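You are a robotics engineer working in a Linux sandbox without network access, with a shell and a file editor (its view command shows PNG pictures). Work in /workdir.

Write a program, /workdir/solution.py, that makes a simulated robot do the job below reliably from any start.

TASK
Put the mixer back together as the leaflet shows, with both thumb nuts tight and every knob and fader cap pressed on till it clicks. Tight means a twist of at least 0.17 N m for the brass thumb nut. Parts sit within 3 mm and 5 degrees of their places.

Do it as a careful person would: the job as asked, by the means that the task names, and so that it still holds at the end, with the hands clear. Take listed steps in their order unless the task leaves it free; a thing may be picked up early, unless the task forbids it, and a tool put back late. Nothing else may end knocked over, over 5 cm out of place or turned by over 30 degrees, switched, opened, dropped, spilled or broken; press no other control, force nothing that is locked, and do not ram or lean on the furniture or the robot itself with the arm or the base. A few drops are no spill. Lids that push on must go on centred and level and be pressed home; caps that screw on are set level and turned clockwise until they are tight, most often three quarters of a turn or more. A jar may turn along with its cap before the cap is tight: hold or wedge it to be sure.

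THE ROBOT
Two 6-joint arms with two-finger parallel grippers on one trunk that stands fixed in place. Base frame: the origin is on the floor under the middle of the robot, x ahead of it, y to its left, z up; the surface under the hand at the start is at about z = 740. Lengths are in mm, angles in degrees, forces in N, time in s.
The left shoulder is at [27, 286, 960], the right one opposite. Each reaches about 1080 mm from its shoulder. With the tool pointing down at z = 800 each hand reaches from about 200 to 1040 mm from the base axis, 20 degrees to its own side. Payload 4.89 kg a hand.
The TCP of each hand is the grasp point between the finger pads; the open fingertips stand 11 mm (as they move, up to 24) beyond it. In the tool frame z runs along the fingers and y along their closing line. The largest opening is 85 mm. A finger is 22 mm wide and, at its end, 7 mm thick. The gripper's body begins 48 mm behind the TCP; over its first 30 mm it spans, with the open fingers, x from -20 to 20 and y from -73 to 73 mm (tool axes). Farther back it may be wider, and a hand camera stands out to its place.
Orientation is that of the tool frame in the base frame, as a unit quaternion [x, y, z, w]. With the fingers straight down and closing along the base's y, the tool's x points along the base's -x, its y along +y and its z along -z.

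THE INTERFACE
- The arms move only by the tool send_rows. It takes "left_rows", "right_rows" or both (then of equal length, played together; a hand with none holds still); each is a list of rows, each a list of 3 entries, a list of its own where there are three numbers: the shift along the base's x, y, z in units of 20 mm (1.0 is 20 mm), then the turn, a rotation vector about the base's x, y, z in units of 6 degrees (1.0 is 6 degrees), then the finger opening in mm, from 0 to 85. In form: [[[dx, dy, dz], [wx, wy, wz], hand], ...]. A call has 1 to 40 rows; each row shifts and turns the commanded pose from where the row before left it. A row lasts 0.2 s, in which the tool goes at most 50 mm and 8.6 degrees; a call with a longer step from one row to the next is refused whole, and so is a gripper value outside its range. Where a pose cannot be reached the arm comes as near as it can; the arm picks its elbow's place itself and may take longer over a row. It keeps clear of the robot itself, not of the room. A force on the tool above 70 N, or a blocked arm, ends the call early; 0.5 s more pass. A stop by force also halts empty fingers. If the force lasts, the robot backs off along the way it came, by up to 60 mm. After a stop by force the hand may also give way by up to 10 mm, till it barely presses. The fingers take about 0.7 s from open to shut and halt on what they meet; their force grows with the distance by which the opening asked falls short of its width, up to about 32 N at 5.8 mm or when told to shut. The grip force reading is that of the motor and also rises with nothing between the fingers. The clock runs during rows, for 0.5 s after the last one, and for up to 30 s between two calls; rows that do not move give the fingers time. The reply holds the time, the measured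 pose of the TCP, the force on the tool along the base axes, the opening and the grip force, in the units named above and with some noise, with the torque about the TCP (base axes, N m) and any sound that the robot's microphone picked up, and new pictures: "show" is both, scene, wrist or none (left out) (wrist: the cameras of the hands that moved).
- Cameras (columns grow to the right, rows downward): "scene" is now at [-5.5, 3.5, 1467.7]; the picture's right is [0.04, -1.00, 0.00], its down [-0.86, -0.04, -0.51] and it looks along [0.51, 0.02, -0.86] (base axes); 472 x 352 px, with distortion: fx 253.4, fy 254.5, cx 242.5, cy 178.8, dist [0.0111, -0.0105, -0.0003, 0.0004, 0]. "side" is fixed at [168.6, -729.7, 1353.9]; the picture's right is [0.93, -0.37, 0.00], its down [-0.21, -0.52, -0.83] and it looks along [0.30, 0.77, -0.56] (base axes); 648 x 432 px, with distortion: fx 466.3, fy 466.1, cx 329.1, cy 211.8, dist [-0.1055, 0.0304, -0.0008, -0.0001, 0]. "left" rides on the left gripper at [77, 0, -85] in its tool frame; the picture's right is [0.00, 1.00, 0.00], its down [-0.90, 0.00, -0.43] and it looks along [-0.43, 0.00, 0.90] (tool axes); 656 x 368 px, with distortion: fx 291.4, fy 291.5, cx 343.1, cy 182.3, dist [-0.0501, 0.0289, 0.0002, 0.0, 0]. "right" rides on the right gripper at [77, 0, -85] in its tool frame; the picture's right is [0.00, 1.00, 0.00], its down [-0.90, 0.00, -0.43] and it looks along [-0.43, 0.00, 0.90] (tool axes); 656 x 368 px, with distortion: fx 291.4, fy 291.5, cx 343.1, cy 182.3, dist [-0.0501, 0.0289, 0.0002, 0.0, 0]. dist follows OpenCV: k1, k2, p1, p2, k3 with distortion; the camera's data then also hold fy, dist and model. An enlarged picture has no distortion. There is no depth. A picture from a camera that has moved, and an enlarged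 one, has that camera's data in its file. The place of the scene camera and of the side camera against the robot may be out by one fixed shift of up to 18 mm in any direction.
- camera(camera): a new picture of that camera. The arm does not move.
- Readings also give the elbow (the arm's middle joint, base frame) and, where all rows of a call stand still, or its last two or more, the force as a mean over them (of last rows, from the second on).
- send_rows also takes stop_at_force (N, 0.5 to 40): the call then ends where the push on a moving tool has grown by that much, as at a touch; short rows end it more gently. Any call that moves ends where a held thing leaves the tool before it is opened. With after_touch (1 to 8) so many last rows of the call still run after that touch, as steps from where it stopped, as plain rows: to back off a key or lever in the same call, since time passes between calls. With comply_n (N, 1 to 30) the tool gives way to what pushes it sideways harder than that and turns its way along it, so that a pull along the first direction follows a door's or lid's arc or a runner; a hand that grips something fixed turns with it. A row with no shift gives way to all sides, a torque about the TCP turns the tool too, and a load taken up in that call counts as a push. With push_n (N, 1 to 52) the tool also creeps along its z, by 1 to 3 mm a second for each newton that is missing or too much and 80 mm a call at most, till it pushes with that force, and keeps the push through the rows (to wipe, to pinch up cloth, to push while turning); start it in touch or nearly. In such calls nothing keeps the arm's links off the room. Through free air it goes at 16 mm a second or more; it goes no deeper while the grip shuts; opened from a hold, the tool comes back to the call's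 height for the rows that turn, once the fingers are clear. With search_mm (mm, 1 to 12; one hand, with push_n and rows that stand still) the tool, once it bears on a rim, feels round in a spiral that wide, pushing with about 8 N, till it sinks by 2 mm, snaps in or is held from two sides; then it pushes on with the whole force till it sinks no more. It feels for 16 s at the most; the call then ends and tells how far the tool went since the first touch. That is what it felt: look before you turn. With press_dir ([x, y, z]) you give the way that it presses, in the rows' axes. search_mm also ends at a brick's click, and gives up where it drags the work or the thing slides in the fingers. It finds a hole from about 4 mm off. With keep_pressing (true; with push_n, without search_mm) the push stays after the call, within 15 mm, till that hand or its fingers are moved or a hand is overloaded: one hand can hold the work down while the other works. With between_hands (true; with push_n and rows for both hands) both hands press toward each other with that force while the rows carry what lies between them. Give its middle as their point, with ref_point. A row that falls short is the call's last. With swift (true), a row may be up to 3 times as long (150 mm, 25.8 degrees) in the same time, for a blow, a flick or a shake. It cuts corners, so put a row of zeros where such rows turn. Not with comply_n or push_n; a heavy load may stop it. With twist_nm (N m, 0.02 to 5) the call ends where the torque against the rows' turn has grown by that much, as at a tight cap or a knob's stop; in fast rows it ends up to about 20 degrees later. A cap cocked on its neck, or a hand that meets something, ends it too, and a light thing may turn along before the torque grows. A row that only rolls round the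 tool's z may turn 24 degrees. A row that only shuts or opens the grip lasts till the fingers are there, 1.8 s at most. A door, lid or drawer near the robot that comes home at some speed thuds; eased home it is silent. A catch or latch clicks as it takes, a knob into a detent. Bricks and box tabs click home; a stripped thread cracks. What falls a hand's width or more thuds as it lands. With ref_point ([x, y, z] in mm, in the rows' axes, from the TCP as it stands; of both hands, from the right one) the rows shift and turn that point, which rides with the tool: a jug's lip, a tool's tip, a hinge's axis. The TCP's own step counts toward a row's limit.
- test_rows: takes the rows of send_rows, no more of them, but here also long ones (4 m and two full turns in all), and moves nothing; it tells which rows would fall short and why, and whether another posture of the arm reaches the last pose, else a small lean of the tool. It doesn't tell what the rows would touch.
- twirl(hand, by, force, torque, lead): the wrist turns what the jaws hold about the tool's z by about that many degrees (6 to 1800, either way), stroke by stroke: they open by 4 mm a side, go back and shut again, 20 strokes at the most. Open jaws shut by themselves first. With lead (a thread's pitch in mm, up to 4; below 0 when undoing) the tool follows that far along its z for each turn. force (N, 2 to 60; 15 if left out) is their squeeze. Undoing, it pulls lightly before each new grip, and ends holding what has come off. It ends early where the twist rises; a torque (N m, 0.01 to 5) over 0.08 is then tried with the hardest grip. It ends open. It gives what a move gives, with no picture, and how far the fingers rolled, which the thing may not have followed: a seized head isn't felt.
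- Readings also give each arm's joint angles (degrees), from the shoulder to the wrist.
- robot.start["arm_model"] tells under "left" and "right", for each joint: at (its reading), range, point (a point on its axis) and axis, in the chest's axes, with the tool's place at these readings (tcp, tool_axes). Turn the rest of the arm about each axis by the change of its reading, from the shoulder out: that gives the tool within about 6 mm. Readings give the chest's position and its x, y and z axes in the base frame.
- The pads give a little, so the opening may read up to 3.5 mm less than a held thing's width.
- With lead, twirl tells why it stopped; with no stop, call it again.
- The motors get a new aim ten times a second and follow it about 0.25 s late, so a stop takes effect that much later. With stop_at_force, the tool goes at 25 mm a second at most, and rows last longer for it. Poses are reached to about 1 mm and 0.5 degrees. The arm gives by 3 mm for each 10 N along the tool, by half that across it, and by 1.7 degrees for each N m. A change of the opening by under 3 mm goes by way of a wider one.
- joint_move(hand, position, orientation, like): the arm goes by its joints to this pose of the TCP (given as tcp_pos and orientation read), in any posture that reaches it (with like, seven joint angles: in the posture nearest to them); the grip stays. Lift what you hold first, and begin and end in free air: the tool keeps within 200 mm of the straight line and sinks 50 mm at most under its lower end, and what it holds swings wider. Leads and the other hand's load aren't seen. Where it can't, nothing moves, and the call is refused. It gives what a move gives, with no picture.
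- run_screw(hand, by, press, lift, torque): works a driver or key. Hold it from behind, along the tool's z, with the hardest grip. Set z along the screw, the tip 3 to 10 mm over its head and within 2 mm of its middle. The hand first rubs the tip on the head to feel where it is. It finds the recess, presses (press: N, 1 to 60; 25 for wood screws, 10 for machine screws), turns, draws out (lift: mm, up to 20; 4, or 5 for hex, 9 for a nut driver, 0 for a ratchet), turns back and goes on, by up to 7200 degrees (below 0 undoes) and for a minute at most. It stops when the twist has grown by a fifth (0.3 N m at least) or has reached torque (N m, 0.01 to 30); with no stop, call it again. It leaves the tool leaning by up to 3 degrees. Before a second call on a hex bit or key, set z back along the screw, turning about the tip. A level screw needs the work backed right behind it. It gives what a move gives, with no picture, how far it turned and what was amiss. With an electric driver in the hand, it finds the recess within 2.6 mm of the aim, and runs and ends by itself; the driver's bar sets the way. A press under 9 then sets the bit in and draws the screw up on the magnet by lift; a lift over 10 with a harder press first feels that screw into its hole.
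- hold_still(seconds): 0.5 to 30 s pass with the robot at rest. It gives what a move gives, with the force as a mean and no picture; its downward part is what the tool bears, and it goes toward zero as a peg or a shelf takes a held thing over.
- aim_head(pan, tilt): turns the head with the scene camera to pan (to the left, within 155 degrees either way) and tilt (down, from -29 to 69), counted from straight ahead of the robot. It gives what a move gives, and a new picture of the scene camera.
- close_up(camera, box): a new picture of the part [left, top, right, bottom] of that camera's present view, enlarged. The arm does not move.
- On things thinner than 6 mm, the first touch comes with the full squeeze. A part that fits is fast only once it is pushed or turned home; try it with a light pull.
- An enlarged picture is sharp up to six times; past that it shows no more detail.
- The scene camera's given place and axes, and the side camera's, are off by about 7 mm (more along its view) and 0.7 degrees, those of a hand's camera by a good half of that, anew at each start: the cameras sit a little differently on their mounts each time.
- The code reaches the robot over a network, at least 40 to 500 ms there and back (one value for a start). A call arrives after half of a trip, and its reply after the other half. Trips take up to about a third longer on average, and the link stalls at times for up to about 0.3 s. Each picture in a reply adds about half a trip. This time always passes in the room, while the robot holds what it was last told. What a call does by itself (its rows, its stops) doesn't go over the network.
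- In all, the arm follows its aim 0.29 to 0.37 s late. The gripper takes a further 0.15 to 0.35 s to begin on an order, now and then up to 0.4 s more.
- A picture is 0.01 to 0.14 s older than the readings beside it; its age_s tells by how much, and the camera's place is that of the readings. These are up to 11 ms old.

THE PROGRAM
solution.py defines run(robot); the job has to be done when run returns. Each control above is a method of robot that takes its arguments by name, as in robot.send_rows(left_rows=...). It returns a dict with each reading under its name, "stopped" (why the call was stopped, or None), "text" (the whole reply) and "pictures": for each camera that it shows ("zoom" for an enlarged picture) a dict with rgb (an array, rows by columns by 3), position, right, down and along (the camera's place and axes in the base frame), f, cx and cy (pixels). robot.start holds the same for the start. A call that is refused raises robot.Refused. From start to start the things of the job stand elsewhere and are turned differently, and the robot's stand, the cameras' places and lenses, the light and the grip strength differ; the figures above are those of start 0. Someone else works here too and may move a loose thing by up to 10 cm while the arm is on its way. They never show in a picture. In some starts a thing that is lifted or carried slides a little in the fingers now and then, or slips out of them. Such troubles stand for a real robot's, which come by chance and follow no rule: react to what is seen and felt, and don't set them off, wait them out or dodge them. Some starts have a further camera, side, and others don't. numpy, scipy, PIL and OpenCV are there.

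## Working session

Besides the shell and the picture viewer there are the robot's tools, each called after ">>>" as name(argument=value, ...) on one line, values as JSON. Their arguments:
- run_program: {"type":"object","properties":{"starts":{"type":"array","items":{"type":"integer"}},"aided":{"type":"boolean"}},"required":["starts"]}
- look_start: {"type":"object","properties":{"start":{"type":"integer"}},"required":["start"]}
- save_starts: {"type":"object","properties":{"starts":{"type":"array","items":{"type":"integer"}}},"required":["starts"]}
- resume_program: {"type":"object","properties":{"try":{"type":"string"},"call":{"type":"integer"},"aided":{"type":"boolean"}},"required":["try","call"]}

Start 0 reads:
time_s: 0.0
left_tcp_pos: [535.9, 164.5, 1092.7]
left_orientation: [0.0, 1.0, 0.0, 0.0]
left_wrist_force: [0.2, 0.3, -1.1]
left_wrist_torque: [0.01, 0.0, -0.01]
left_gripper_width: 85.4
left_gripper_force: 0.2
left_joint angles: [13.9, 4.6, 0.0, 92.5, 97.2, 90.0, 13.9]
left_elbow: [91.0, 403.6, 1382.1]
right_tcp_pos: [521.8, -204.8, 1079.5]
right_orientation: [0.0, 1.0, 0.0, 0.0]
right_wrist_force: [0.3, -0.6, 0.4]
right_wrist_torque: [-0.02, 0.01, 0.02]
right_gripper_width: 85.1
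right_gripper_force: 0.1
right_joint angles: [9.7, 0.6, 0.0, 98.7, 99.3, 90.0, 9.7]
right_elbow: [63.0, -409.5, 1387.5]
chest position: [-0.0, 0.1, 960.1]
chest axes: [[1.0, 0.0, 0.0], [0.0, 1.0, 0.0], [0.0, 0.0, 1.0]]
head pan, tilt: [2.5, 59.5]
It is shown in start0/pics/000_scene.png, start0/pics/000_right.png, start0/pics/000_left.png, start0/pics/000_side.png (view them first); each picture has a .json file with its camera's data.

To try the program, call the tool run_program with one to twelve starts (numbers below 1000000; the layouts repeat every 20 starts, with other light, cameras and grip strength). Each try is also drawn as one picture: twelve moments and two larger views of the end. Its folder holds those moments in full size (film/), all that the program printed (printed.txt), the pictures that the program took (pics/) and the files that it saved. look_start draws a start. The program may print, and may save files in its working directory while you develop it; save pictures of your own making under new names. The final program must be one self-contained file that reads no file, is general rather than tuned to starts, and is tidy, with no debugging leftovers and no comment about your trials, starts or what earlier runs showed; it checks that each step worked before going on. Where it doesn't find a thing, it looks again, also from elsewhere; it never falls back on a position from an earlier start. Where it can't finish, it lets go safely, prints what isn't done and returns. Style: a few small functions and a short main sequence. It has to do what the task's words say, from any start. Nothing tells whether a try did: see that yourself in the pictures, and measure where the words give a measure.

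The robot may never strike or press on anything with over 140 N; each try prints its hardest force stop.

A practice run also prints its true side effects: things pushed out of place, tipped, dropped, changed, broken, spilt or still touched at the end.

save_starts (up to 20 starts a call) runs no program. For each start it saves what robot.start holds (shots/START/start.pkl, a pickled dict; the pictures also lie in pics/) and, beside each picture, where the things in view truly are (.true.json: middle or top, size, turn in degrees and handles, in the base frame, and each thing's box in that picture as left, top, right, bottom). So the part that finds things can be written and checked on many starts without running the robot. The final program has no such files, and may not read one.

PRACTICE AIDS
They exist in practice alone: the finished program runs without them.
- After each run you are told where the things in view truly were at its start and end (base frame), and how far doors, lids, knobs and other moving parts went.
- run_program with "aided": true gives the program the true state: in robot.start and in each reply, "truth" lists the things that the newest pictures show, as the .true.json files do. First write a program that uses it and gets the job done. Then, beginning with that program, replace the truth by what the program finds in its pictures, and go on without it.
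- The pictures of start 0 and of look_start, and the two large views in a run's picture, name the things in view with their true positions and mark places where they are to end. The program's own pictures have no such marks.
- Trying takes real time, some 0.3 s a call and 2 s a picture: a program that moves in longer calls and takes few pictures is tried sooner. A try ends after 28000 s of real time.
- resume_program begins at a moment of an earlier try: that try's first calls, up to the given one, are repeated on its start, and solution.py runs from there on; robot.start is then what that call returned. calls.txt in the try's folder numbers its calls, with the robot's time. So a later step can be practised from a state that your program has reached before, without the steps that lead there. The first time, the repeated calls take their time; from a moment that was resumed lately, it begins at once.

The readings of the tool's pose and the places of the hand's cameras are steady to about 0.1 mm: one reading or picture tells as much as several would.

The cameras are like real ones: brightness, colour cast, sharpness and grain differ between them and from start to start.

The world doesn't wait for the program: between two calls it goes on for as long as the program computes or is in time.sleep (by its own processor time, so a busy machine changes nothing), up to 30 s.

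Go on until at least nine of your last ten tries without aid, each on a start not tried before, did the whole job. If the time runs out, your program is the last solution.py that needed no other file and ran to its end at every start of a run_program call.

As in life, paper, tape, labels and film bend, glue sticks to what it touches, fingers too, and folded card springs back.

```bash
cd /workdir; ls -laR . | head -50; cat start0/pics/*.json | head -150; nproc; free -g
```

```text
.:
total 16
drwxr-xr-x  4 agent agent 4096 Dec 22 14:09 .
drwxr-xr-x 22 root  root  4096 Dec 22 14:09 ..
drwxr-xr-x  2 agent agent 4096 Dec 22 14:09 pics
drwxr-xr-x  3 agent agent 4096 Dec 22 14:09 start0

./pics:
total 8
drwxr-xr-x 2 agent agent 4096 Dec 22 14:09 .
drwxr-xr-x 4 agent agent 4096 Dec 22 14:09 ..

./start0:
total 12
drwxr-xr-x 3 agent agent 4096 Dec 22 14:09 .
drwxr-xr-x 4 agent agent 4096 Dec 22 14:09 ..
drwxr-xr-x 2 agent agent 4096 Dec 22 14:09 pics

./start0/pics:
total 1316
drwxr-xr-x 2 agent agent   4096 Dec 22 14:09 .
drwxr-xr-x 3 agent agent   4096 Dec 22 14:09 ..
-rw-r--r-- 1 agent agent    268 Jan  1  1970 000_left.json
-rw-r--r-- 1 agent agent 318088 Jan  1  1970 000_left.png
-rw-r--r-- 1 agent agent    268 Jan  1  1970 000_right.json
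-rw-r--r-- 1 agent agent 322879 Jan  1  1970 000_right.png
-rw-r--r-- 1 agent agent    270 Jan  1  1970 000_scene.json
-rw-r--r-- 1 agent agent 252826 Jan  1  1970 000_scene.png
-rw-r--r-- 1 agent agent    277 Jan  1  1970 000_side.json
-rw-r--r-- 1 agent agent 423439 Jan  1  1970 000_side.png
{"position": [459.6, 165.9, 1177.0], "right": [-0.0006, 1.0, -0.0014], "down": [0.9022, 0.0011, 0.4314], "along": [0.4314, -0.001, -0.9022], "f": 291.4, "cx": 343.1, "cy": 182.3, "fy": 291.5, "dist": [-0.0501, 0.0289, 0.0002, 0.0, 0], "model": "radial", "age_s": 0.04}{"position": [445.6, -205.1, 1163.6], "right": [-0.0006, 1.0, -0.001], "down": [0.9022, 0.001, 0.4313], "along": [0.4313, -0.0007, -0.9022], "f": 291.4, "cx": 343.1, "cy": 182.3, "fy": 291.5, "dist": [-0.0501, 0.0289, 0.0002, 0.0, 0], "model": "radial", "age_s": 0.05}{"position": [-5.5, 3.5, 1467.7], "right": [0.0437, -0.999, 0.0], "down": [-0.8606, -0.0376, -0.508], "along": [0.5075, 0.0222, -0.8614], "f": 253.4, "cx": 242.5, "cy": 178.8, "fy": 254.5, "dist": [0.0111, -0.0105, -0.0003, 0.0004, 0], "model": "radial", "age_s": 0.051}{"position": [168.6, -729.7, 1353.9], "right": [0.9307, -0.3657, 0.0], "down": [-0.2058, -0.5238, -0.8266], "along": [0.3023, 0.7693, -0.5628], "f": 466.3, "cx": 329.1, "cy": 211.8, "fy": 466.1, "dist": [-0.1055, 0.0304, -0.0008, -0.0001, 0], "model": "radial", "age_s": 0.038}2
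               total        used        free      shared  buff/cache   available
Mem:               3           0           3           0           0           3
Swap:              0           0           0
```

View /workdir/start0/pics/000_scene.png

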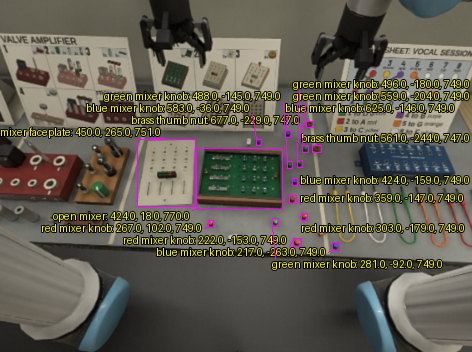

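View /workdir/start0/pics/000_right.png

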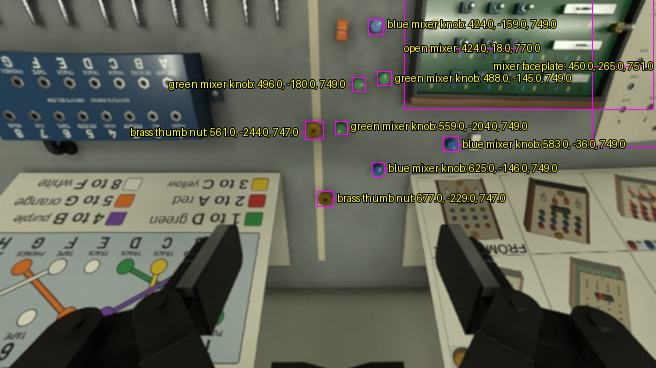

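View /workdir/start0/pics/000_left.png

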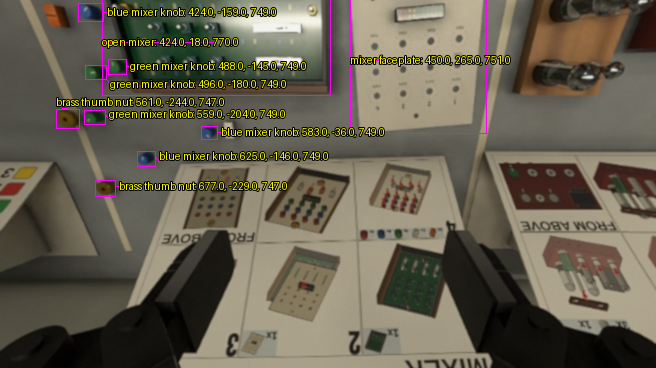

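View /workdir/start0/pics/000_side.png

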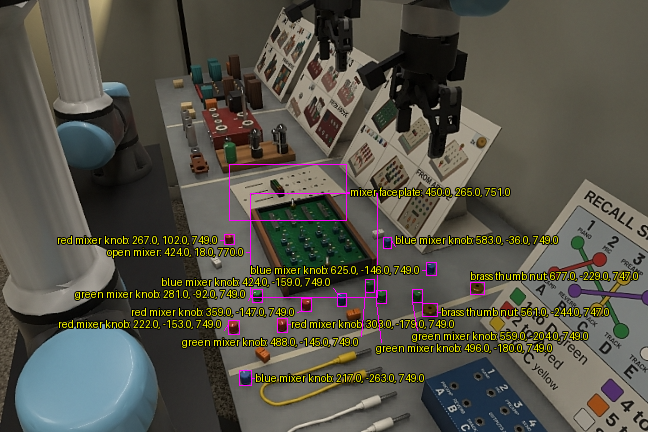

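>>> save_starts(starts=[0,1,2,3,4,5,6,7,8,9,10,11,12,13,14,15,16,17,18,19])

```text
shots/0: start.pkl, pics/000_scene.true.json, pics/000_right.true.json, pics/000_left.true.json, pics/000_side.true.json
shots/1: start.pkl, pics/000_scene.true.json, pics/000_right.true.json, pics/000_left.true.json, pics/000_side.true.json
shots/2: start.pkl, pics/000_scene.true.json, pics/000_right.true.json, pics/000_left.true.json, pics/000_side.true.json
shots/3: start.pkl, pics/000_scene.true.json, pics/000_right.true.json, pics/000_left.true.json, pics/000_side.true.json
shots/4: start.pkl, pics/000_scene.true.json, pics/000_right.true.json, pics/000_left.true.json, pics/000_side.true.json
shots/5: start.pkl, pics/000_scene.true.json, pics/000_right.true.json, pics/000_left.true.json, pics/000_side.true.json
shots/6: start.pkl, pics/000_scene.true.json, pics/000_right.true.json, pics/000_left.true.json, pics/000_side.true.json
shots/7: start.pkl, pics/000_scene.true.json, pics/000_right.true.json, pics/000_left.true.json, pics/000_side.true.json
shots/8: start.pkl, pics/000_scene.true.json, pics/000_right.true.json, pics/000_left.true.json, pics/000_side.true.json
shots/9: start.pkl, pics/000_scene.true.json, pics/000_right.true.json, pics/000_left.true.json, pics/000_side.true.json
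shots/10: start.pkl, pics/000_scene.true.json, pics/000_right.true.json, pics/000_left.true.json, pics/000_side.true.json
shots/11: start.pkl, pics/000_scene.true.json, pics/000_right.true.json, pics/000_left.true.json, pics/000_side.true.json
shots/12: start.pkl, pics/000_scene.true.json, pics/000_right.true.json, pics/000_left.true.json, pics/000_side.true.json
shots/13: start.pkl, pics/000_scene.true.json, pics/000_right.true.json, pics/000_left.true.json, pics/000_side.true.json
shots/14: start.pkl, pics/000_scene.true.json, pics/000_right.true.json, pics/000_left.true.json, pics/000_side.true.json
shots/15: start.pkl, pics/000_scene.true.json, pics/000_right.true.json, pics/000_left.true.json, pics/000_side.true.json
shots/16: start.pkl, pics/000_scene.true.json, pics/000_right.true.json, pics/000_left.true.json, pics/000_side.true.json
shots/17: start.pkl, pics/000_scene.true.json, pics/000_right.true.json, pics/000_left.true.json, pics/000_side.true.json
shots/18: start.pkl, pics/000_scene.true.json, pics/000_right.true.json, pics/000_left.true.json, pics/000_side.true.json
shots/19: start.pkl, pics/000_scene.true.json, pics/000_right.true.json, pics/000_left.true.json, pics/000_side.true.json
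```

```bash
cd /workdir; ls shots/0 shots/0/pics; cat shots/0/pics/000_scene.true.json; python3 -c "
import pickle
s=pickle.load(open('shots/0/start.pkl','rb'))
for k,v in s.items():
    if k=='pictures':
        for c,p in v.items(): print(c,{a:(b if a!='rgb' else b.shape) for a,b in p.items()})
    else: print(k,':',v)
"; python3 --version; pip list 2>/dev/null
```

```text
shots/0:
pics
start.pkl

shots/0/pics:
000_left.json
000_left.png
000_left.true.json
000_right.json
000_right.png
000_right.true.json
000_scene.json
000_scene.png
000_scene.true.json
000_side.json
000_side.png
000_side.true.json
{"time_s": 0.0, "things": [{"name": "open mixer", "centre": [424.0, 18.0, 770.0], "size": [192.0, 260.0, 60.0], "yaw": 179.0, "tilt": 0, "foot_top_z": [740.0, 800.0], "box": [196, 148, 282, 209]}, {"name": "mixer faceplate", "centre": [450.0, 265.0, 751.0], "size": [170.0, 256.0, 23.0], "yaw": -85.0, "tilt": 0, "foot_top_z": [740.0, 763.0], "box": [137, 139, 195, 206]}, {"name": "brass thumb nut", "centre": [677.0, -229.0, 747.0], "size": [24.0, 24.0, 14.0], "yaw": -30.0, "tilt": 0, "foot_top_z": [740.0, 754.0], "box": [306, 121, 313, 127]}, {"name": "brass thumb nut", "centre": [561.0, -244.0, 747.0], "size": [24.0, 24.0, 14.0], "yaw": -92.0, "tilt": 0, "foot_top_z": [740.0, 754.0], "box": [312, 145, 321, 152]}, {"name": "red mixer knob", "centre": [267.0, 102.0, 749.0], "size": [17.0, 17.0, 18.0], "yaw": -161.0, "tilt": 0, "foot_top_z": [740.0, 758.0], "box": [208, 220, 213, 227]}, {"name": "red mixer knob", "centre": [303.0, -179.0, 749.0], "size": [17.0, 17.0, 18.0], "yaw": -179.0, "tilt": 0, "foot_top_z": [740.0, 758.0], "box": [301, 213, 307, 220]}, {"name": "red mixer knob", "centre": [222.0, -153.0, 749.0], "size": [17.0, 17.0, 18.0], "yaw": 157.0, "tilt": 0, "foot_top_z":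 [740.0, 758.0], "box": [293, 238, 301, 246]}, {"name": "red mixer knob", "centre": [359.0, -147.0, 749.0], "size": [17.0, 17.0, 18.0], "yaw": -145.0, "tilt": 0, "foot_top_z": [740.0, 758.0], "box": [289, 195, 296, 203]}, {"name": "blue mixer knob", "centre": [625.0, -146.0, 749.0], "size": [17.0, 17.0, 18.0], "yaw": 62.0, "tilt": 0, "foot_top_z": [740.0, 758.0], "box": [285, 130, 291, 137]}, {"name": "blue mixer knob", "centre": [217.0, -263.0, 749.0], "size": [17.0, 17.0, 18.0], "yaw": 10.0, "tilt": 0, "foot_top_z": [740.0, 758.0], "box": [332, 242, 339, 250]}, {"name": "blue mixer knob", "centre": [583.0, -36.0, 749.0], "size": [17.0, 17.0, 18.0], "yaw": -50.0, "tilt": 0, "foot_top_z": [740.0, 758.0], "box": [256, 139, 261, 145]}, {"name": "blue mixer knob", "centre": [424.0, -159.0, 749.0], "size": [17.0, 17.0, 18.0], "yaw": 38.0, "tilt": 0, "foot_top_z": [740.0, 758.0], "box": [292, 178, 297, 185]}, {"name": "green mixer knob", "centre": [281.0, -92.0, 749.0], "size": [17.0, 17.0, 18.0], "yaw": 104.0, "tilt": 0, "foot_top_z": [740.0, 758.0], "box": [272, 218, 278, 226]}, {"name": "green mixer knob", "centre": [559.0, -204.0, 749.0], "size": [17.0, 17.0, 18.0], "yaw": -134.0, "tilt": 0, "foot_top_z": [740.0, 758.0], "box": [302, 145, 308, 152]}, {"name": "green mixer knob", "centre": [488.0, -145.0, 749.0], "size": [17.0, 17.0, 18.0], "yaw": 84.0, "tilt": 0, "foot_top_z": [740.0, 758.0], "box": [287, 161, 292, 168]}, {"name": "green mixer knob", "centre": [496.0, -180.0, 749.0], "size": [17.0, 17.0, 18.0], "yaw": 11.0, "tilt": 0, "foot_top_z": [740.0, 758.0], "box": [297, 160, 302, 167]}]}stopped : None
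text : time_s: 0.0
left_tcp_pos: [535.9, 164.5, 1092.7]
left_orientation: [0.0, 1.0, 0.0, 0.0]
left_wrist_force: [0.2, 0.3, -1.1]
left_wrist_torque: [0.01, 0.0, -0.01]
left_gripper_width: 85.4
left_gripper_force: 0.2
left_joint angles: [13.9, 4.6, 0.0, 92.5, 97.2, 90.0, 13.9]
left_elbow: [91.0, 403.6, 1382.1]
right_tcp_pos: [521.8, -204.8, 1079.5]
right_orientation: [0.0, 1.0, 0.0, 0.0]
right_wrist_force: [0.3, -0.6, 0.4]
right_wrist_torque: [-0.02, 0.01, 0.02]
right_gripper_width: 85.1
right_gripper_force: 0.1
right_joint angles: [9.7, 0.6, 0.0, 98.7, 99.3, 90.0, 9.7]
right_elbow: [63.0, -409.5, 1387.5]
chest position: [-0.0, 0.1, 960.1]
chest axes: [[1.0, 0.0, 0.0], [0.0, 1.0, 0.0], [0.0, 0.0, 1.0]]
head pan, tilt: [2.5, 59.5]
time_s : 0.0
left_tcp_pos : [535.9, 164.5, 1092.7]
left_orientation : [0.0, 1.0, 0.0, 0.0]
left_wrist_force : [0.2, 0.3, -1.1]
left_wrist_torque : [0.01, 0.0, -0.01]
left_gripper_width : 85.4
left_gripper_force : 0.2
left_joint angles : [13.9, 4.6, 0.0, 92.5, 97.2, 90.0, 13.9]
left_elbow : [91.0, 403.6, 1382.1]
right_tcp_pos : [521.8, -204.8, 1079.5]
right_orientation : [0.0, 1.0, 0.0, 0.0]
right_wrist_force : [0.3, -0.6, 0.4]
right_wrist_torque : [-0.02, 0.01, 0.02]
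right_gripper_width : 85.1
right_gripper_force : 0.1
right_joint angles : [9.7, 0.6, 0.0, 98.7, 99.3, 90.0, 9.7]
right_elbow : [63.0, -409.5, 1387.5]
chest position : [-0.0, 0.1, 960.1]
chest axes : [[1.0, 0.0, 0.0], [0.0, 1.0, 0.0], [0.0, 0.0, 1.0]]
head pan, tilt : [2.5, 59.5]
scene {'position': array([  -5.5,    3.5, 1467.7]), 'right': array([ 0.0437, -0.999 ,  0.    ]), 'down': array([-0.8606, -0.0376, -0.508 ]), 'along': array([ 0.5075,  0.0222, -0.8614]), 'f': 253.4, 'cx': 242.5, 'cy': 178.8, 'fy': 254.5, 'dist': array([ 0.0111, -0.0105, -0.0003,  0.0004,  0.    ]), 'model': 'radial', 'age_s': 0.051, 'rgb': (352, 472, 3)}
right {'position': array([ 445.6, -205.1, 1163.6]), 'right': array([-6.e-04,  1.e+00, -1.e-03]), 'down': array([0.9022, 0.001 , 0.4313]), 'along': array([ 4.313e-01, -7.000e-04, -9.022e-01]), 'f': 291.4, 'cx': 343.1, 'cy': 182.3, 'fy': 291.5, 'dist': array([-0.0501,  0.0289,  0.0002,  0.    ,  0.    ]), 'model': 'radial', 'age_s': 0.05, 'rgb': (368, 656, 3)}
left {'position': array([ 459.6,  165.9, 1177. ]), 'right': array([-6.0e-04,  1.0e+00, -1.4e-03]), 'down': array([0.9022, 0.0011, 0.4314]), 'along': array([ 0.4314, -0.001 , -0.9022]), 'f': 291.4, 'cx': 343.1, 'cy': 182.3, 'fy': 291.5, 'dist': array([-0.0501,  0.0289,  0.0002,  0.    ,  0.    ]), 'model': 'radial', 'age_s': 0.04, 'rgb': (368, 656, 3)}
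side {'position': array([ 168.6, -729.7, 1353.9]), 'right': array([ 0.9307, -0.3657,  0.    ]), 'down': array([-0.2058, -0.5238, -0.8266]), 'along': array([ 0.3023,  0.7693, -0.5628]), 'f': 466.3, 'cx': 329.1, 'cy': 211.8, 'fy': 466.1, 'dist': array([-1.055e-01,  3.040e-02, -8.000e-04, -1.000e-04,  0.000e+00]), 'model': 'radial', 'age_s': 0.038, 'rgb': (432, 648, 3)}
arm_model : {'left': {'at': [13.87, 4.63, 0.0, 92.52, 97.17, 89.99, 13.88], 'range': [[-170.0, 170.0], [-95.0, 112.0], [0.0, 0.0], [2.0, 164.0], [-66.0, 273.0], [-170.0, 170.0], [-175.0, 175.0]], 'point': [[60.0, 420.0, 0.0], [26.9, 286.0, 0.0], [26.9, 286.0, 0.0], [91.6, 405.0, 423.6], [469.2, 311.8, 374.8], [438.8, 188.5, 374.8], [535.9, 164.5, 274.9]], 'axis': [[0.0, 0.0, -1.0], [0.2397, 0.9708, 0.0], [0.0, 0.0, 0.0], [0.2397, 0.9708, 0.0], [-0.2397, -0.9708, 0.0], [0.9708, -0.2397, 0.0003], [-0.0002, 0.0003, 1.0]], 'slides': [False, False, False, False, False, False, False], 'tcp': [535.9, 164.4, 132.8], 'tool_axes': [[-1.0, -0.0002, -0.0002], [-0.0002, 1.0, -0.0003], [0.0002, -0.0003, -1.0]]}, 'right': {'at': [9.74, 0.64, 0.0, 98.68, 99.33, 90.0, 9.74], 'range': [[-170.0, 170.0], [-95.0, 112.0], [0.0, 0.0], [2.0, 164.0], [-66.0, 273.0], [-170.0, 170.0], [-175.0, 175.0]], 'point': [[60.0, -420.0, 0.0], [36.6, -284.0, 0.0], [36.6, -284.0, 0.0], [63.5, -412.3, 425.0], [444.7, -346.8, 361.5], [423.2, -221.7, 361.5], [521.8, -204.7, 261.5]], 'axis': [[0.0, 0.0, 1.0], [-0.1692, 0.9856, 0.0], [0.0, 0.0, 0.0], [-0.1692, 0.9856, 0.0], [0.1692, -0.9856, 0.0], [-0.9856, -0.1692, 0.0], [0.0, 0.0001, -1.0]], 'slides': [False, False, False, False, False, False, False], 'tcp': [521.8, -204.7, 119.4], 'tool_axes': [[-1.0, 0.0, 0.0], [0.0, 1.0, 0.0001], [0.0, 0.0001, -1.0]]}}
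Python 3.13.15
```

```bash
cd /workdir; python3 -c "
import numpy, scipy, cv2, PIL
print(numpy.__version__, scipy.__version__, cv2.__version__, PIL.__version__)
import pickle, json, numpy as np
from PIL import Image
ims=[]
for i in range(20):
    s=pickle.load(open(f'shots/{i}/start.pkl','rb'))
    t=json.load(open(f'shots/{i}/pics/000_scene.true.json'))['things']
    print(i, s['left_tcp_pos'], s['right_tcp_pos'], s['chest position'], s['head pan, tilt'], {k:(v['rgb'].shape[:2],round(v['f'])) for k,v in s['pictures'].items()})
    for x in t:
        if 'knob' not in x['name']: print('    ',x['name'],x['centre'],x['size'],x['yaw'])
    print('     n knobs', sum('knob' in x['name'] for x in t), sorted(set(x['name'] for x in t if 'knob' in x['name'])))
    ims.append(cv2.resize(s['pictures']['scene']['rgb'],(472,352)))
for k in range(2):
    rows=[np.hstack(ims[k*10+j*3:k*10+j*3+3]) for j in range(3)]
    Image.fromarray(np.vstack(rows)).save(f'pics/scenes{k}.png')
"
```

```text
2.3.5 1.16.1 4.12.0 12.3.0
0 [535.9, 164.5, 1092.7] [521.8, -204.8, 1079.5] [-0.0, 0.1, 960.1] [2.5, 59.5] {'scene': ((352, 472), 253), 'right': ((368, 656), 291), 'left': ((368, 656), 291), 'side': ((432, 648), 466)}
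     open mixer [424.0, 18.0, 770.0] [192.0, 260.0, 60.0] 179.0
     mixer faceplate [450.0, 265.0, 751.0] [170.0, 256.0, 23.0] -85.0
     brass thumb nut [677.0, -229.0, 747.0] [24.0, 24.0, 14.0] -30.0
     brass thumb nut [561.0, -244.0, 747.0] [24.0, 24.0, 14.0] -92.0
     n knobs 12 ['blue mixer knob', 'green mixer knob', 'red mixer knob']
1 [604.3, 438.4, 1007.1] [550.6, -104.7, 1087.4] [-0.0, -0.1, 960.0] [17.5, 58.3] {'scene': ((352, 472), 240), 'right': ((368, 656), 291), 'left': ((368, 656), 291), 'side': ((432, 648), 494)}
     open mixer [475.0, 160.0, 770.0] [192.0, 260.0, 60.0] -90.0
     mixer faceplate [440.0, 388.0, 751.0] [170.0, 256.0, 23.0] -89.0
     brass thumb nut [543.0, -203.0, 747.0] [24.0, 24.0, 14.0] 125.0
     brass thumb nut [386.0, -29.0, 747.0] [24.0, 24.0, 14.0] -71.0
     n knobs 12 ['blue mixer knob', 'green mixer knob', 'red mixer knob']
2 [558.5, 45.4, 1037.4] [510.7, -372.2, 1054.8] [-0.0, -0.0, 960.0] [5.8, 59.9] {'scene': ((352, 472), 253), 'right': ((368, 656), 291), 'left': ((368, 656), 291), 'side': ((432, 648), 527)}
     open mixer [410.0, 14.0, 770.0] [192.0, 260.0, 60.0] -88.0
     mixer faceplate [404.0, 254.0, 751.0] [170.0, 256.0, 23.0] -94.0
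     brass thumb nut [431.0, -220.0, 747.0] [24.0, 24.0, 14.0] 146.0
     brass thumb nut [651.0, -190.0, 747.0] [24.0, 24.0, 14.0] 99.0
     n knobs 12 ['blue mixer knob', 'green mixer knob', 'red mixer knob']
3 [588.1, 180.0, 1011.5] [657.4, -238.2, 1001.0] [-0.0, 0.0, 959.9] [15.7, 36.2] {'scene': ((352, 472), 205), 'right': ((368, 656), 291), 'left': ((368, 656), 291), 'side': ((432, 648), 465)}
     open mixer [832.0, 117.0, 770.0] [192.0, 260.0, 60.0] -92.0
     mixer faceplate [792.0, 356.0, 751.0] [170.0, 256.0, 23.0] -91.0
     brass thumb nut [1056.0, -133.0, 747.0] [24.0, 24.0, 14.0] -82.0
     brass thumb nut [880.0, -58.0, 747.0] [24.0, 24.0, 14.0] 81.0
     n knobs 12 ['blue mixer knob', 'green mixer knob', 'red mixer knob']
4 [512.7, 226.8, 1037.2] [582.8, -234.6, 1002.0] [-0.1, -0.1, 960.0] [17.6, 60.5] {'scene': ((352, 472), 229), 'right': ((368, 656), 291), 'left': ((368, 656), 291), 'side': ((432, 648), 512)}
     open mixer [425.0, 110.0, 770.0] [192.0, 260.0, 60.0] -90.0
     mixer faceplate [410.0, 331.0, 751.0] [170.0, 256.0, 23.0] 95.0
     brass thumb nut [412.0, -109.0, 747.0] [24.0, 24.0, 14.0] -96.0
     brass thumb nut [547.0, -121.0, 747.0] [24.0, 24.0, 14.0] 100.0
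     n knobs 12 ['blue mixer knob', 'green mixer knob', 'red mixer knob']
5 [525.6, 195.0, 1017.6] [603.1, -282.3, 1094.6] [-0.1, 0.1, 959.8] [18.3, 58.5] {'scene': ((352, 472), 246), 'right': ((368, 656), 291), 'left': ((368, 656), 291), 'side': ((432, 648), 499)}
     open mixer [484.0, 136.0, 770.0] [192.0, 260.0, 60.0] -90.0
     mixer faceplate [460.0, 353.0, 751.0] [170.0, 256.0, 23.0] -94.0
     brass thumb nut [699.0, -116.0, 747.0] [24.0, 24.0, 14.0] 51.0
     brass thumb nut [699.0, -52.0, 747.0] [24.0, 24.0, 14.0] -116.0
     n knobs 12 ['blue mixer knob', 'green mixer knob', 'red mixer knob']
6 [533.1, 173.2, 1074.7] [656.8, -355.9, 1037.0] [-0.0, 0.0, 959.9] [11.4, 59.5] {'scene': ((352, 472), 218), 'right': ((368, 656), 291), 'left': ((368, 656), 291), 'side': ((432, 648), 528)}
     open mixer [422.0, 117.0, 770.0] [192.0, 260.0, 60.0] -92.0
     mixer faceplate [452.0, 352.0, 751.0] [170.0, 256.0, 23.0] -94.0
     brass thumb nut [515.0, -77.0, 747.0] [24.0, 24.0, 14.0] -64.0
     brass thumb nut [299.0, -48.0, 747.0] [24.0, 24.0, 14.0] -162.0
     n knobs 12 ['blue mixer knob', 'green mixer knob', 'red mixer knob']
7 [584.7, 238.2, 1076.3] [523.9, -199.4, 1044.3] [0.0, -0.1, 959.9] [11.1, 56.4] {'scene': ((352, 472), 232), 'right': ((368, 656), 291), 'left': ((368, 656), 291), 'side': ((432, 648), 484)}
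     open mixer [475.0, 160.0, 770.0] [192.0, 260.0, 60.0] -90.0
     mixer faceplate [402.0, 374.0, 751.0] [170.0, 256.0, 23.0] 95.0
     brass thumb nut [481.0, -85.0, 747.0] [24.0, 24.0, 14.0] 72.0
     brass thumb nut [376.0, -55.0, 747.0] [24.0, 24.0, 14.0] -8.0
     n knobs 12 ['blue mixer knob', 'green mixer knob', 'red mixer knob']
8 [633.2, 407.7, 1058.4] [655.2, -155.1, 1005.0] [-0.1, -0.1, 959.9] [14.5, 56.6] {'scene': ((352, 472), 253), 'right': ((368, 656), 291), 'left': ((368, 656), 291), 'side': ((432, 648), 494)}
     open mixer [475.0, 160.0, 770.0] [192.0, 260.0, 60.0] -90.0
     mixer faceplate [470.0, 370.0, 751.0] [170.0, 256.0, 23.0] -91.0
     brass thumb nut [504.0, -55.0, 747.0] [24.0, 24.0, 14.0] 24.0
     brass thumb nut [365.0, -65.0, 747.0] [24.0, 24.0, 14.0] -170.0
     n knobs 12 ['blue mixer knob', 'green mixer knob', 'red mixer knob']
9 [505.6, 460.1, 1076.4] [560.6, 1.3, 1038.2] [0.0, 0.2, 959.9] [21.6, 56.9] {'scene': ((352, 472), 196), 'right': ((368, 656), 291), 'left': ((368, 656), 291), 'side': ((432, 648), 478)}
     open mixer [492.0, 197.0, 770.0] [192.0, 260.0, 60.0] -86.0
     mixer faceplate [479.0, 431.0, 751.0] [170.0, 256.0, 23.0] -94.0
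     brass thumb nut [628.0, -37.0, 747.0] [24.0, 24.0, 14.0] 56.0
     brass thumb nut [503.0, -112.0, 747.0] [24.0, 24.0, 14.0] -96.0
     n knobs 12 ['blue mixer knob', 'green mixer knob', 'red mixer knob']
10 [708.6, 328.7, 1029.6] [580.4, -273.7, 1081.4] [-0.0, 0.1, 959.9] [4.6, 54.1] {'scene': ((352, 472), 194), 'right': ((368, 656), 291), 'left': ((368, 656), 291), 'side': ((432, 648), 423)}
     open mixer [525.0, 101.0, 770.0] [192.0, 260.0, 60.0] -91.0
     mixer faceplate [546.0, 325.0, 751.0] [170.0, 256.0, 23.0] -79.0
     brass thumb nut [794.0, -132.0, 747.0] [24.0, 24.0, 14.0] -122.0
     brass thumb nut [587.0, -133.0, 747.0] [24.0, 24.0, 14.0] 4.0
     n knobs 12 ['blue mixer knob', 'green mixer knob', 'red mixer knob']
11 [534.1, 267.8, 1086.1] [536.5, -162.3, 1082.3] [0.0, -0.0, 960.0] [10.0, 54.4] {'scene': ((352, 472), 216), 'right': ((368, 656), 291), 'left': ((368, 656), 291), 'side': ((432, 648), 471)}
     open mixer [450.0, 174.0, 770.0] [192.0, 260.0, 60.0] 90.0
     mixer faceplate [553.0, 391.0, 751.0] [170.0, 256.0, 23.0] -92.0
     brass thumb nut [681.0, 205.0, 747.0] [24.0, 24.0, 14.0] -55.0
     brass thumb nut [396.0, -135.0, 747.0] [24.0, 24.0, 14.0] 175.0
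     n knobs 12 ['blue mixer knob', 'green mixer knob', 'red mixer knob']
12 [545.1, 267.0, 1090.2] [540.8, -262.7, 1044.0] [0.0, -0.1, 960.0] [19.8, 61.4] {'scene': ((352, 472), 220), 'right': ((368, 656), 291), 'left': ((368, 656), 291), 'side': ((432, 648), 483)}
     open mixer [426.0, 167.0, 770.0] [192.0, 260.0, 60.0] -90.0
     mixer faceplate [389.0, 395.0, 751.0] [170.0, 256.0, 23.0] -98.0
     brass thumb nut [662.0, -116.0, 747.0] [24.0, 24.0, 14.0] -138.0
     brass thumb nut [477.0, 26.0, 747.0] [24.0, 24.0, 14.0] -74.0
     n knobs 12 ['blue mixer knob', 'green mixer knob', 'red mixer knob']
13 [654.2, 160.7, 1039.1] [637.5, -331.1, 1051.0] [-0.1, 0.0, 960.0] [9.2, 59.7] {'scene': ((352, 472), 230), 'right': ((368, 656), 291), 'left': ((368, 656), 291), 'side': ((432, 648), 532)}
     open mixer [437.0, 111.0, 770.0] [192.0, 260.0, 60.0] -92.0
     mixer faceplate [410.0, 334.0, 751.0] [170.0, 256.0, 23.0] 82.0
     brass thumb nut [598.0, -26.0, 747.0] [24.0, 24.0, 14.0] 24.0
     brass thumb nut [518.0, -82.0, 747.0] [24.0, 24.0, 14.0] -76.0
     n knobs 12 ['blue mixer knob', 'green mixer knob', 'red mixer knob']
14 [616.8, 282.0, 1098.1] [574.3, -295.9, 1050.5] [0.1, -0.4, 960.0] [11.6, 55.0] {'scene': ((352, 472), 216), 'right': ((368, 656), 291), 'left': ((368, 656), 291), 'side': ((432, 648), 498)}
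     open mixer [552.0, 99.0, 770.0] [192.0, 260.0, 60.0] -89.0
     mixer faceplate [500.0, 337.0, 751.0] [170.0, 256.0, 23.0] 82.0
     brass thumb nut [407.0, -50.0, 747.0] [24.0, 24.0, 14.0] 146.0
     brass thumb nut [481.0, -152.0, 747.0] [24.0, 24.0, 14.0] 10.0
     n knobs 12 ['blue mixer knob', 'green mixer knob', 'red mixer knob']
15 [628.4, 109.5, 993.1] [618.6, -519.4, 1038.0] [-0.0, -0.1, 960.0] [-2.6, 58.0] {'scene': ((352, 472), 249), 'right': ((368, 656), 291), 'left': ((368, 656), 291), 'side': ((432, 648), 532)}
     open mixer [476.0, -3.0, 770.0] [192.0, 260.0, 60.0] -89.0
     mixer faceplate [420.0, 235.0, 751.0] [170.0, 256.0, 23.0] -97.0
     brass thumb nut [597.0, -175.0, 747.0] [24.0, 24.0, 14.0] 70.0
     brass thumb nut [664.0, -300.0, 747.0] [24.0, 24.0, 14.0] 155.0
     n knobs 12 ['blue mixer knob', 'green mixer knob', 'red mixer knob']
16 [608.0, 353.5, 1032.3] [542.6, -140.4, 1080.3] [-0.1, 0.1, 959.9] [6.3, 56.2] {'scene': ((352, 472), 199), 'right': ((368, 656), 291), 'left': ((368, 656), 291), 'side': ((432, 648), 527)}
     open mixer [525.0, 110.0, 770.0] [192.0, 260.0, 60.0] -90.0
     mixer faceplate [495.0, 344.0, 751.0] [170.0, 256.0, 23.0] -94.0
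     brass thumb nut [647.0, -262.0, 747.0] [24.0, 24.0, 14.0] -2.0
     brass thumb nut [595.0, -49.0, 747.0] [24.0, 24.0, 14.0] -167.0
     n knobs 12 ['blue mixer knob', 'green mixer knob', 'red mixer knob']
17 [592.4, 183.7, 1028.0] [517.1, -296.0, 1040.4] [-0.1, -0.1, 960.1] [6.0, 58.1] {'scene': ((352, 472), 213), 'right': ((368, 656), 291), 'left': ((368, 656), 291), 'side': ((432, 648), 532)}
     open mixer [475.0, 60.0, 770.0] [192.0, 260.0, 60.0] -90.0
     mixer faceplate [449.0, 273.0, 751.0] [170.0, 256.0, 23.0] -86.0
     brass thumb nut [286.0, -24.0, 747.0] [24.0, 24.0, 14.0] 169.0
     brass thumb nut [599.0, -289.0, 747.0] [24.0, 24.0, 14.0] -37.0
     n knobs 12 ['blue mixer knob', 'green mixer knob', 'red mixer knob']
18 [579.2, 132.2, 1031.0] [508.9, -421.8, 1039.3] [-0.0, 0.2, 960.1] [-5.7, 59.0] {'scene': ((352, 472), 228), 'right': ((368, 656), 291), 'left': ((368, 656), 291), 'side': ((432, 648), 532)}
     open mixer [475.0, 10.0, 770.0] [192.0, 260.0, 60.0] -90.0
     mixer faceplate [414.0, 222.0, 751.0] [170.0, 256.0, 23.0] 83.0
     brass thumb nut [544.0, -372.0, 747.0] [24.0, 24.0, 14.0] -54.0
     brass thumb nut [609.0, -370.0, 747.0] [24.0, 24.0, 14.0] -57.0
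     n knobs 12 ['blue mixer knob', 'green mixer knob', 'red mixer knob']
19 [642.9, 70.4, 998.6] [570.7, -406.6, 1049.0] [-0.1, -0.0, 960.0] [11.7, 62.6] {'scene': ((352, 472), 255), 'right': ((368, 656), 291), 'left': ((368, 656), 291), 'side': ((432, 648), 498)}
     open mixer [409.0, 53.0, 770.0] [192.0, 260.0, 60.0] -86.0
     mixer faceplate [388.0, 294.0, 751.0] [170.0, 256.0, 23.0] -85.0
     brass thumb nut [565.0, -87.0, 747.0] [24.0, 24.0, 14.0] -143.0
     brass thumb nut [409.0, -163.0, 747.0] [24.0, 24.0, 14.0] -180.0
     n knobs 12 ['blue mixer knob', 'green mixer knob', 'red mixer knob']
```

```bash
cd /workdir; python3 -c "
import pickle, json, numpy as np, cv2
from PIL import Image
ims=[]
for i in range(20):
    s=pickle.load(open(f'shots/{i}/start.pkl','rb'))
    im=s['pictures']['scene']['rgb']
    im=cv2.resize(im,None,fx=2,fy=2,interpolation=cv2.INTER_CUBIC)
    cv2.putText(im,str(i),(10,40),0,1.3,(255,255,0),2)
    ims.append(im[:560])
for k in range(5):
    rows=[np.hstack(ims[k*4+j*2:k*4+j*2+2]) for j in range(2)]
    Image.fromarray(np.vstack(rows)).save(f'pics/scenes{k}.png')
"
```

```text
(no output)
```

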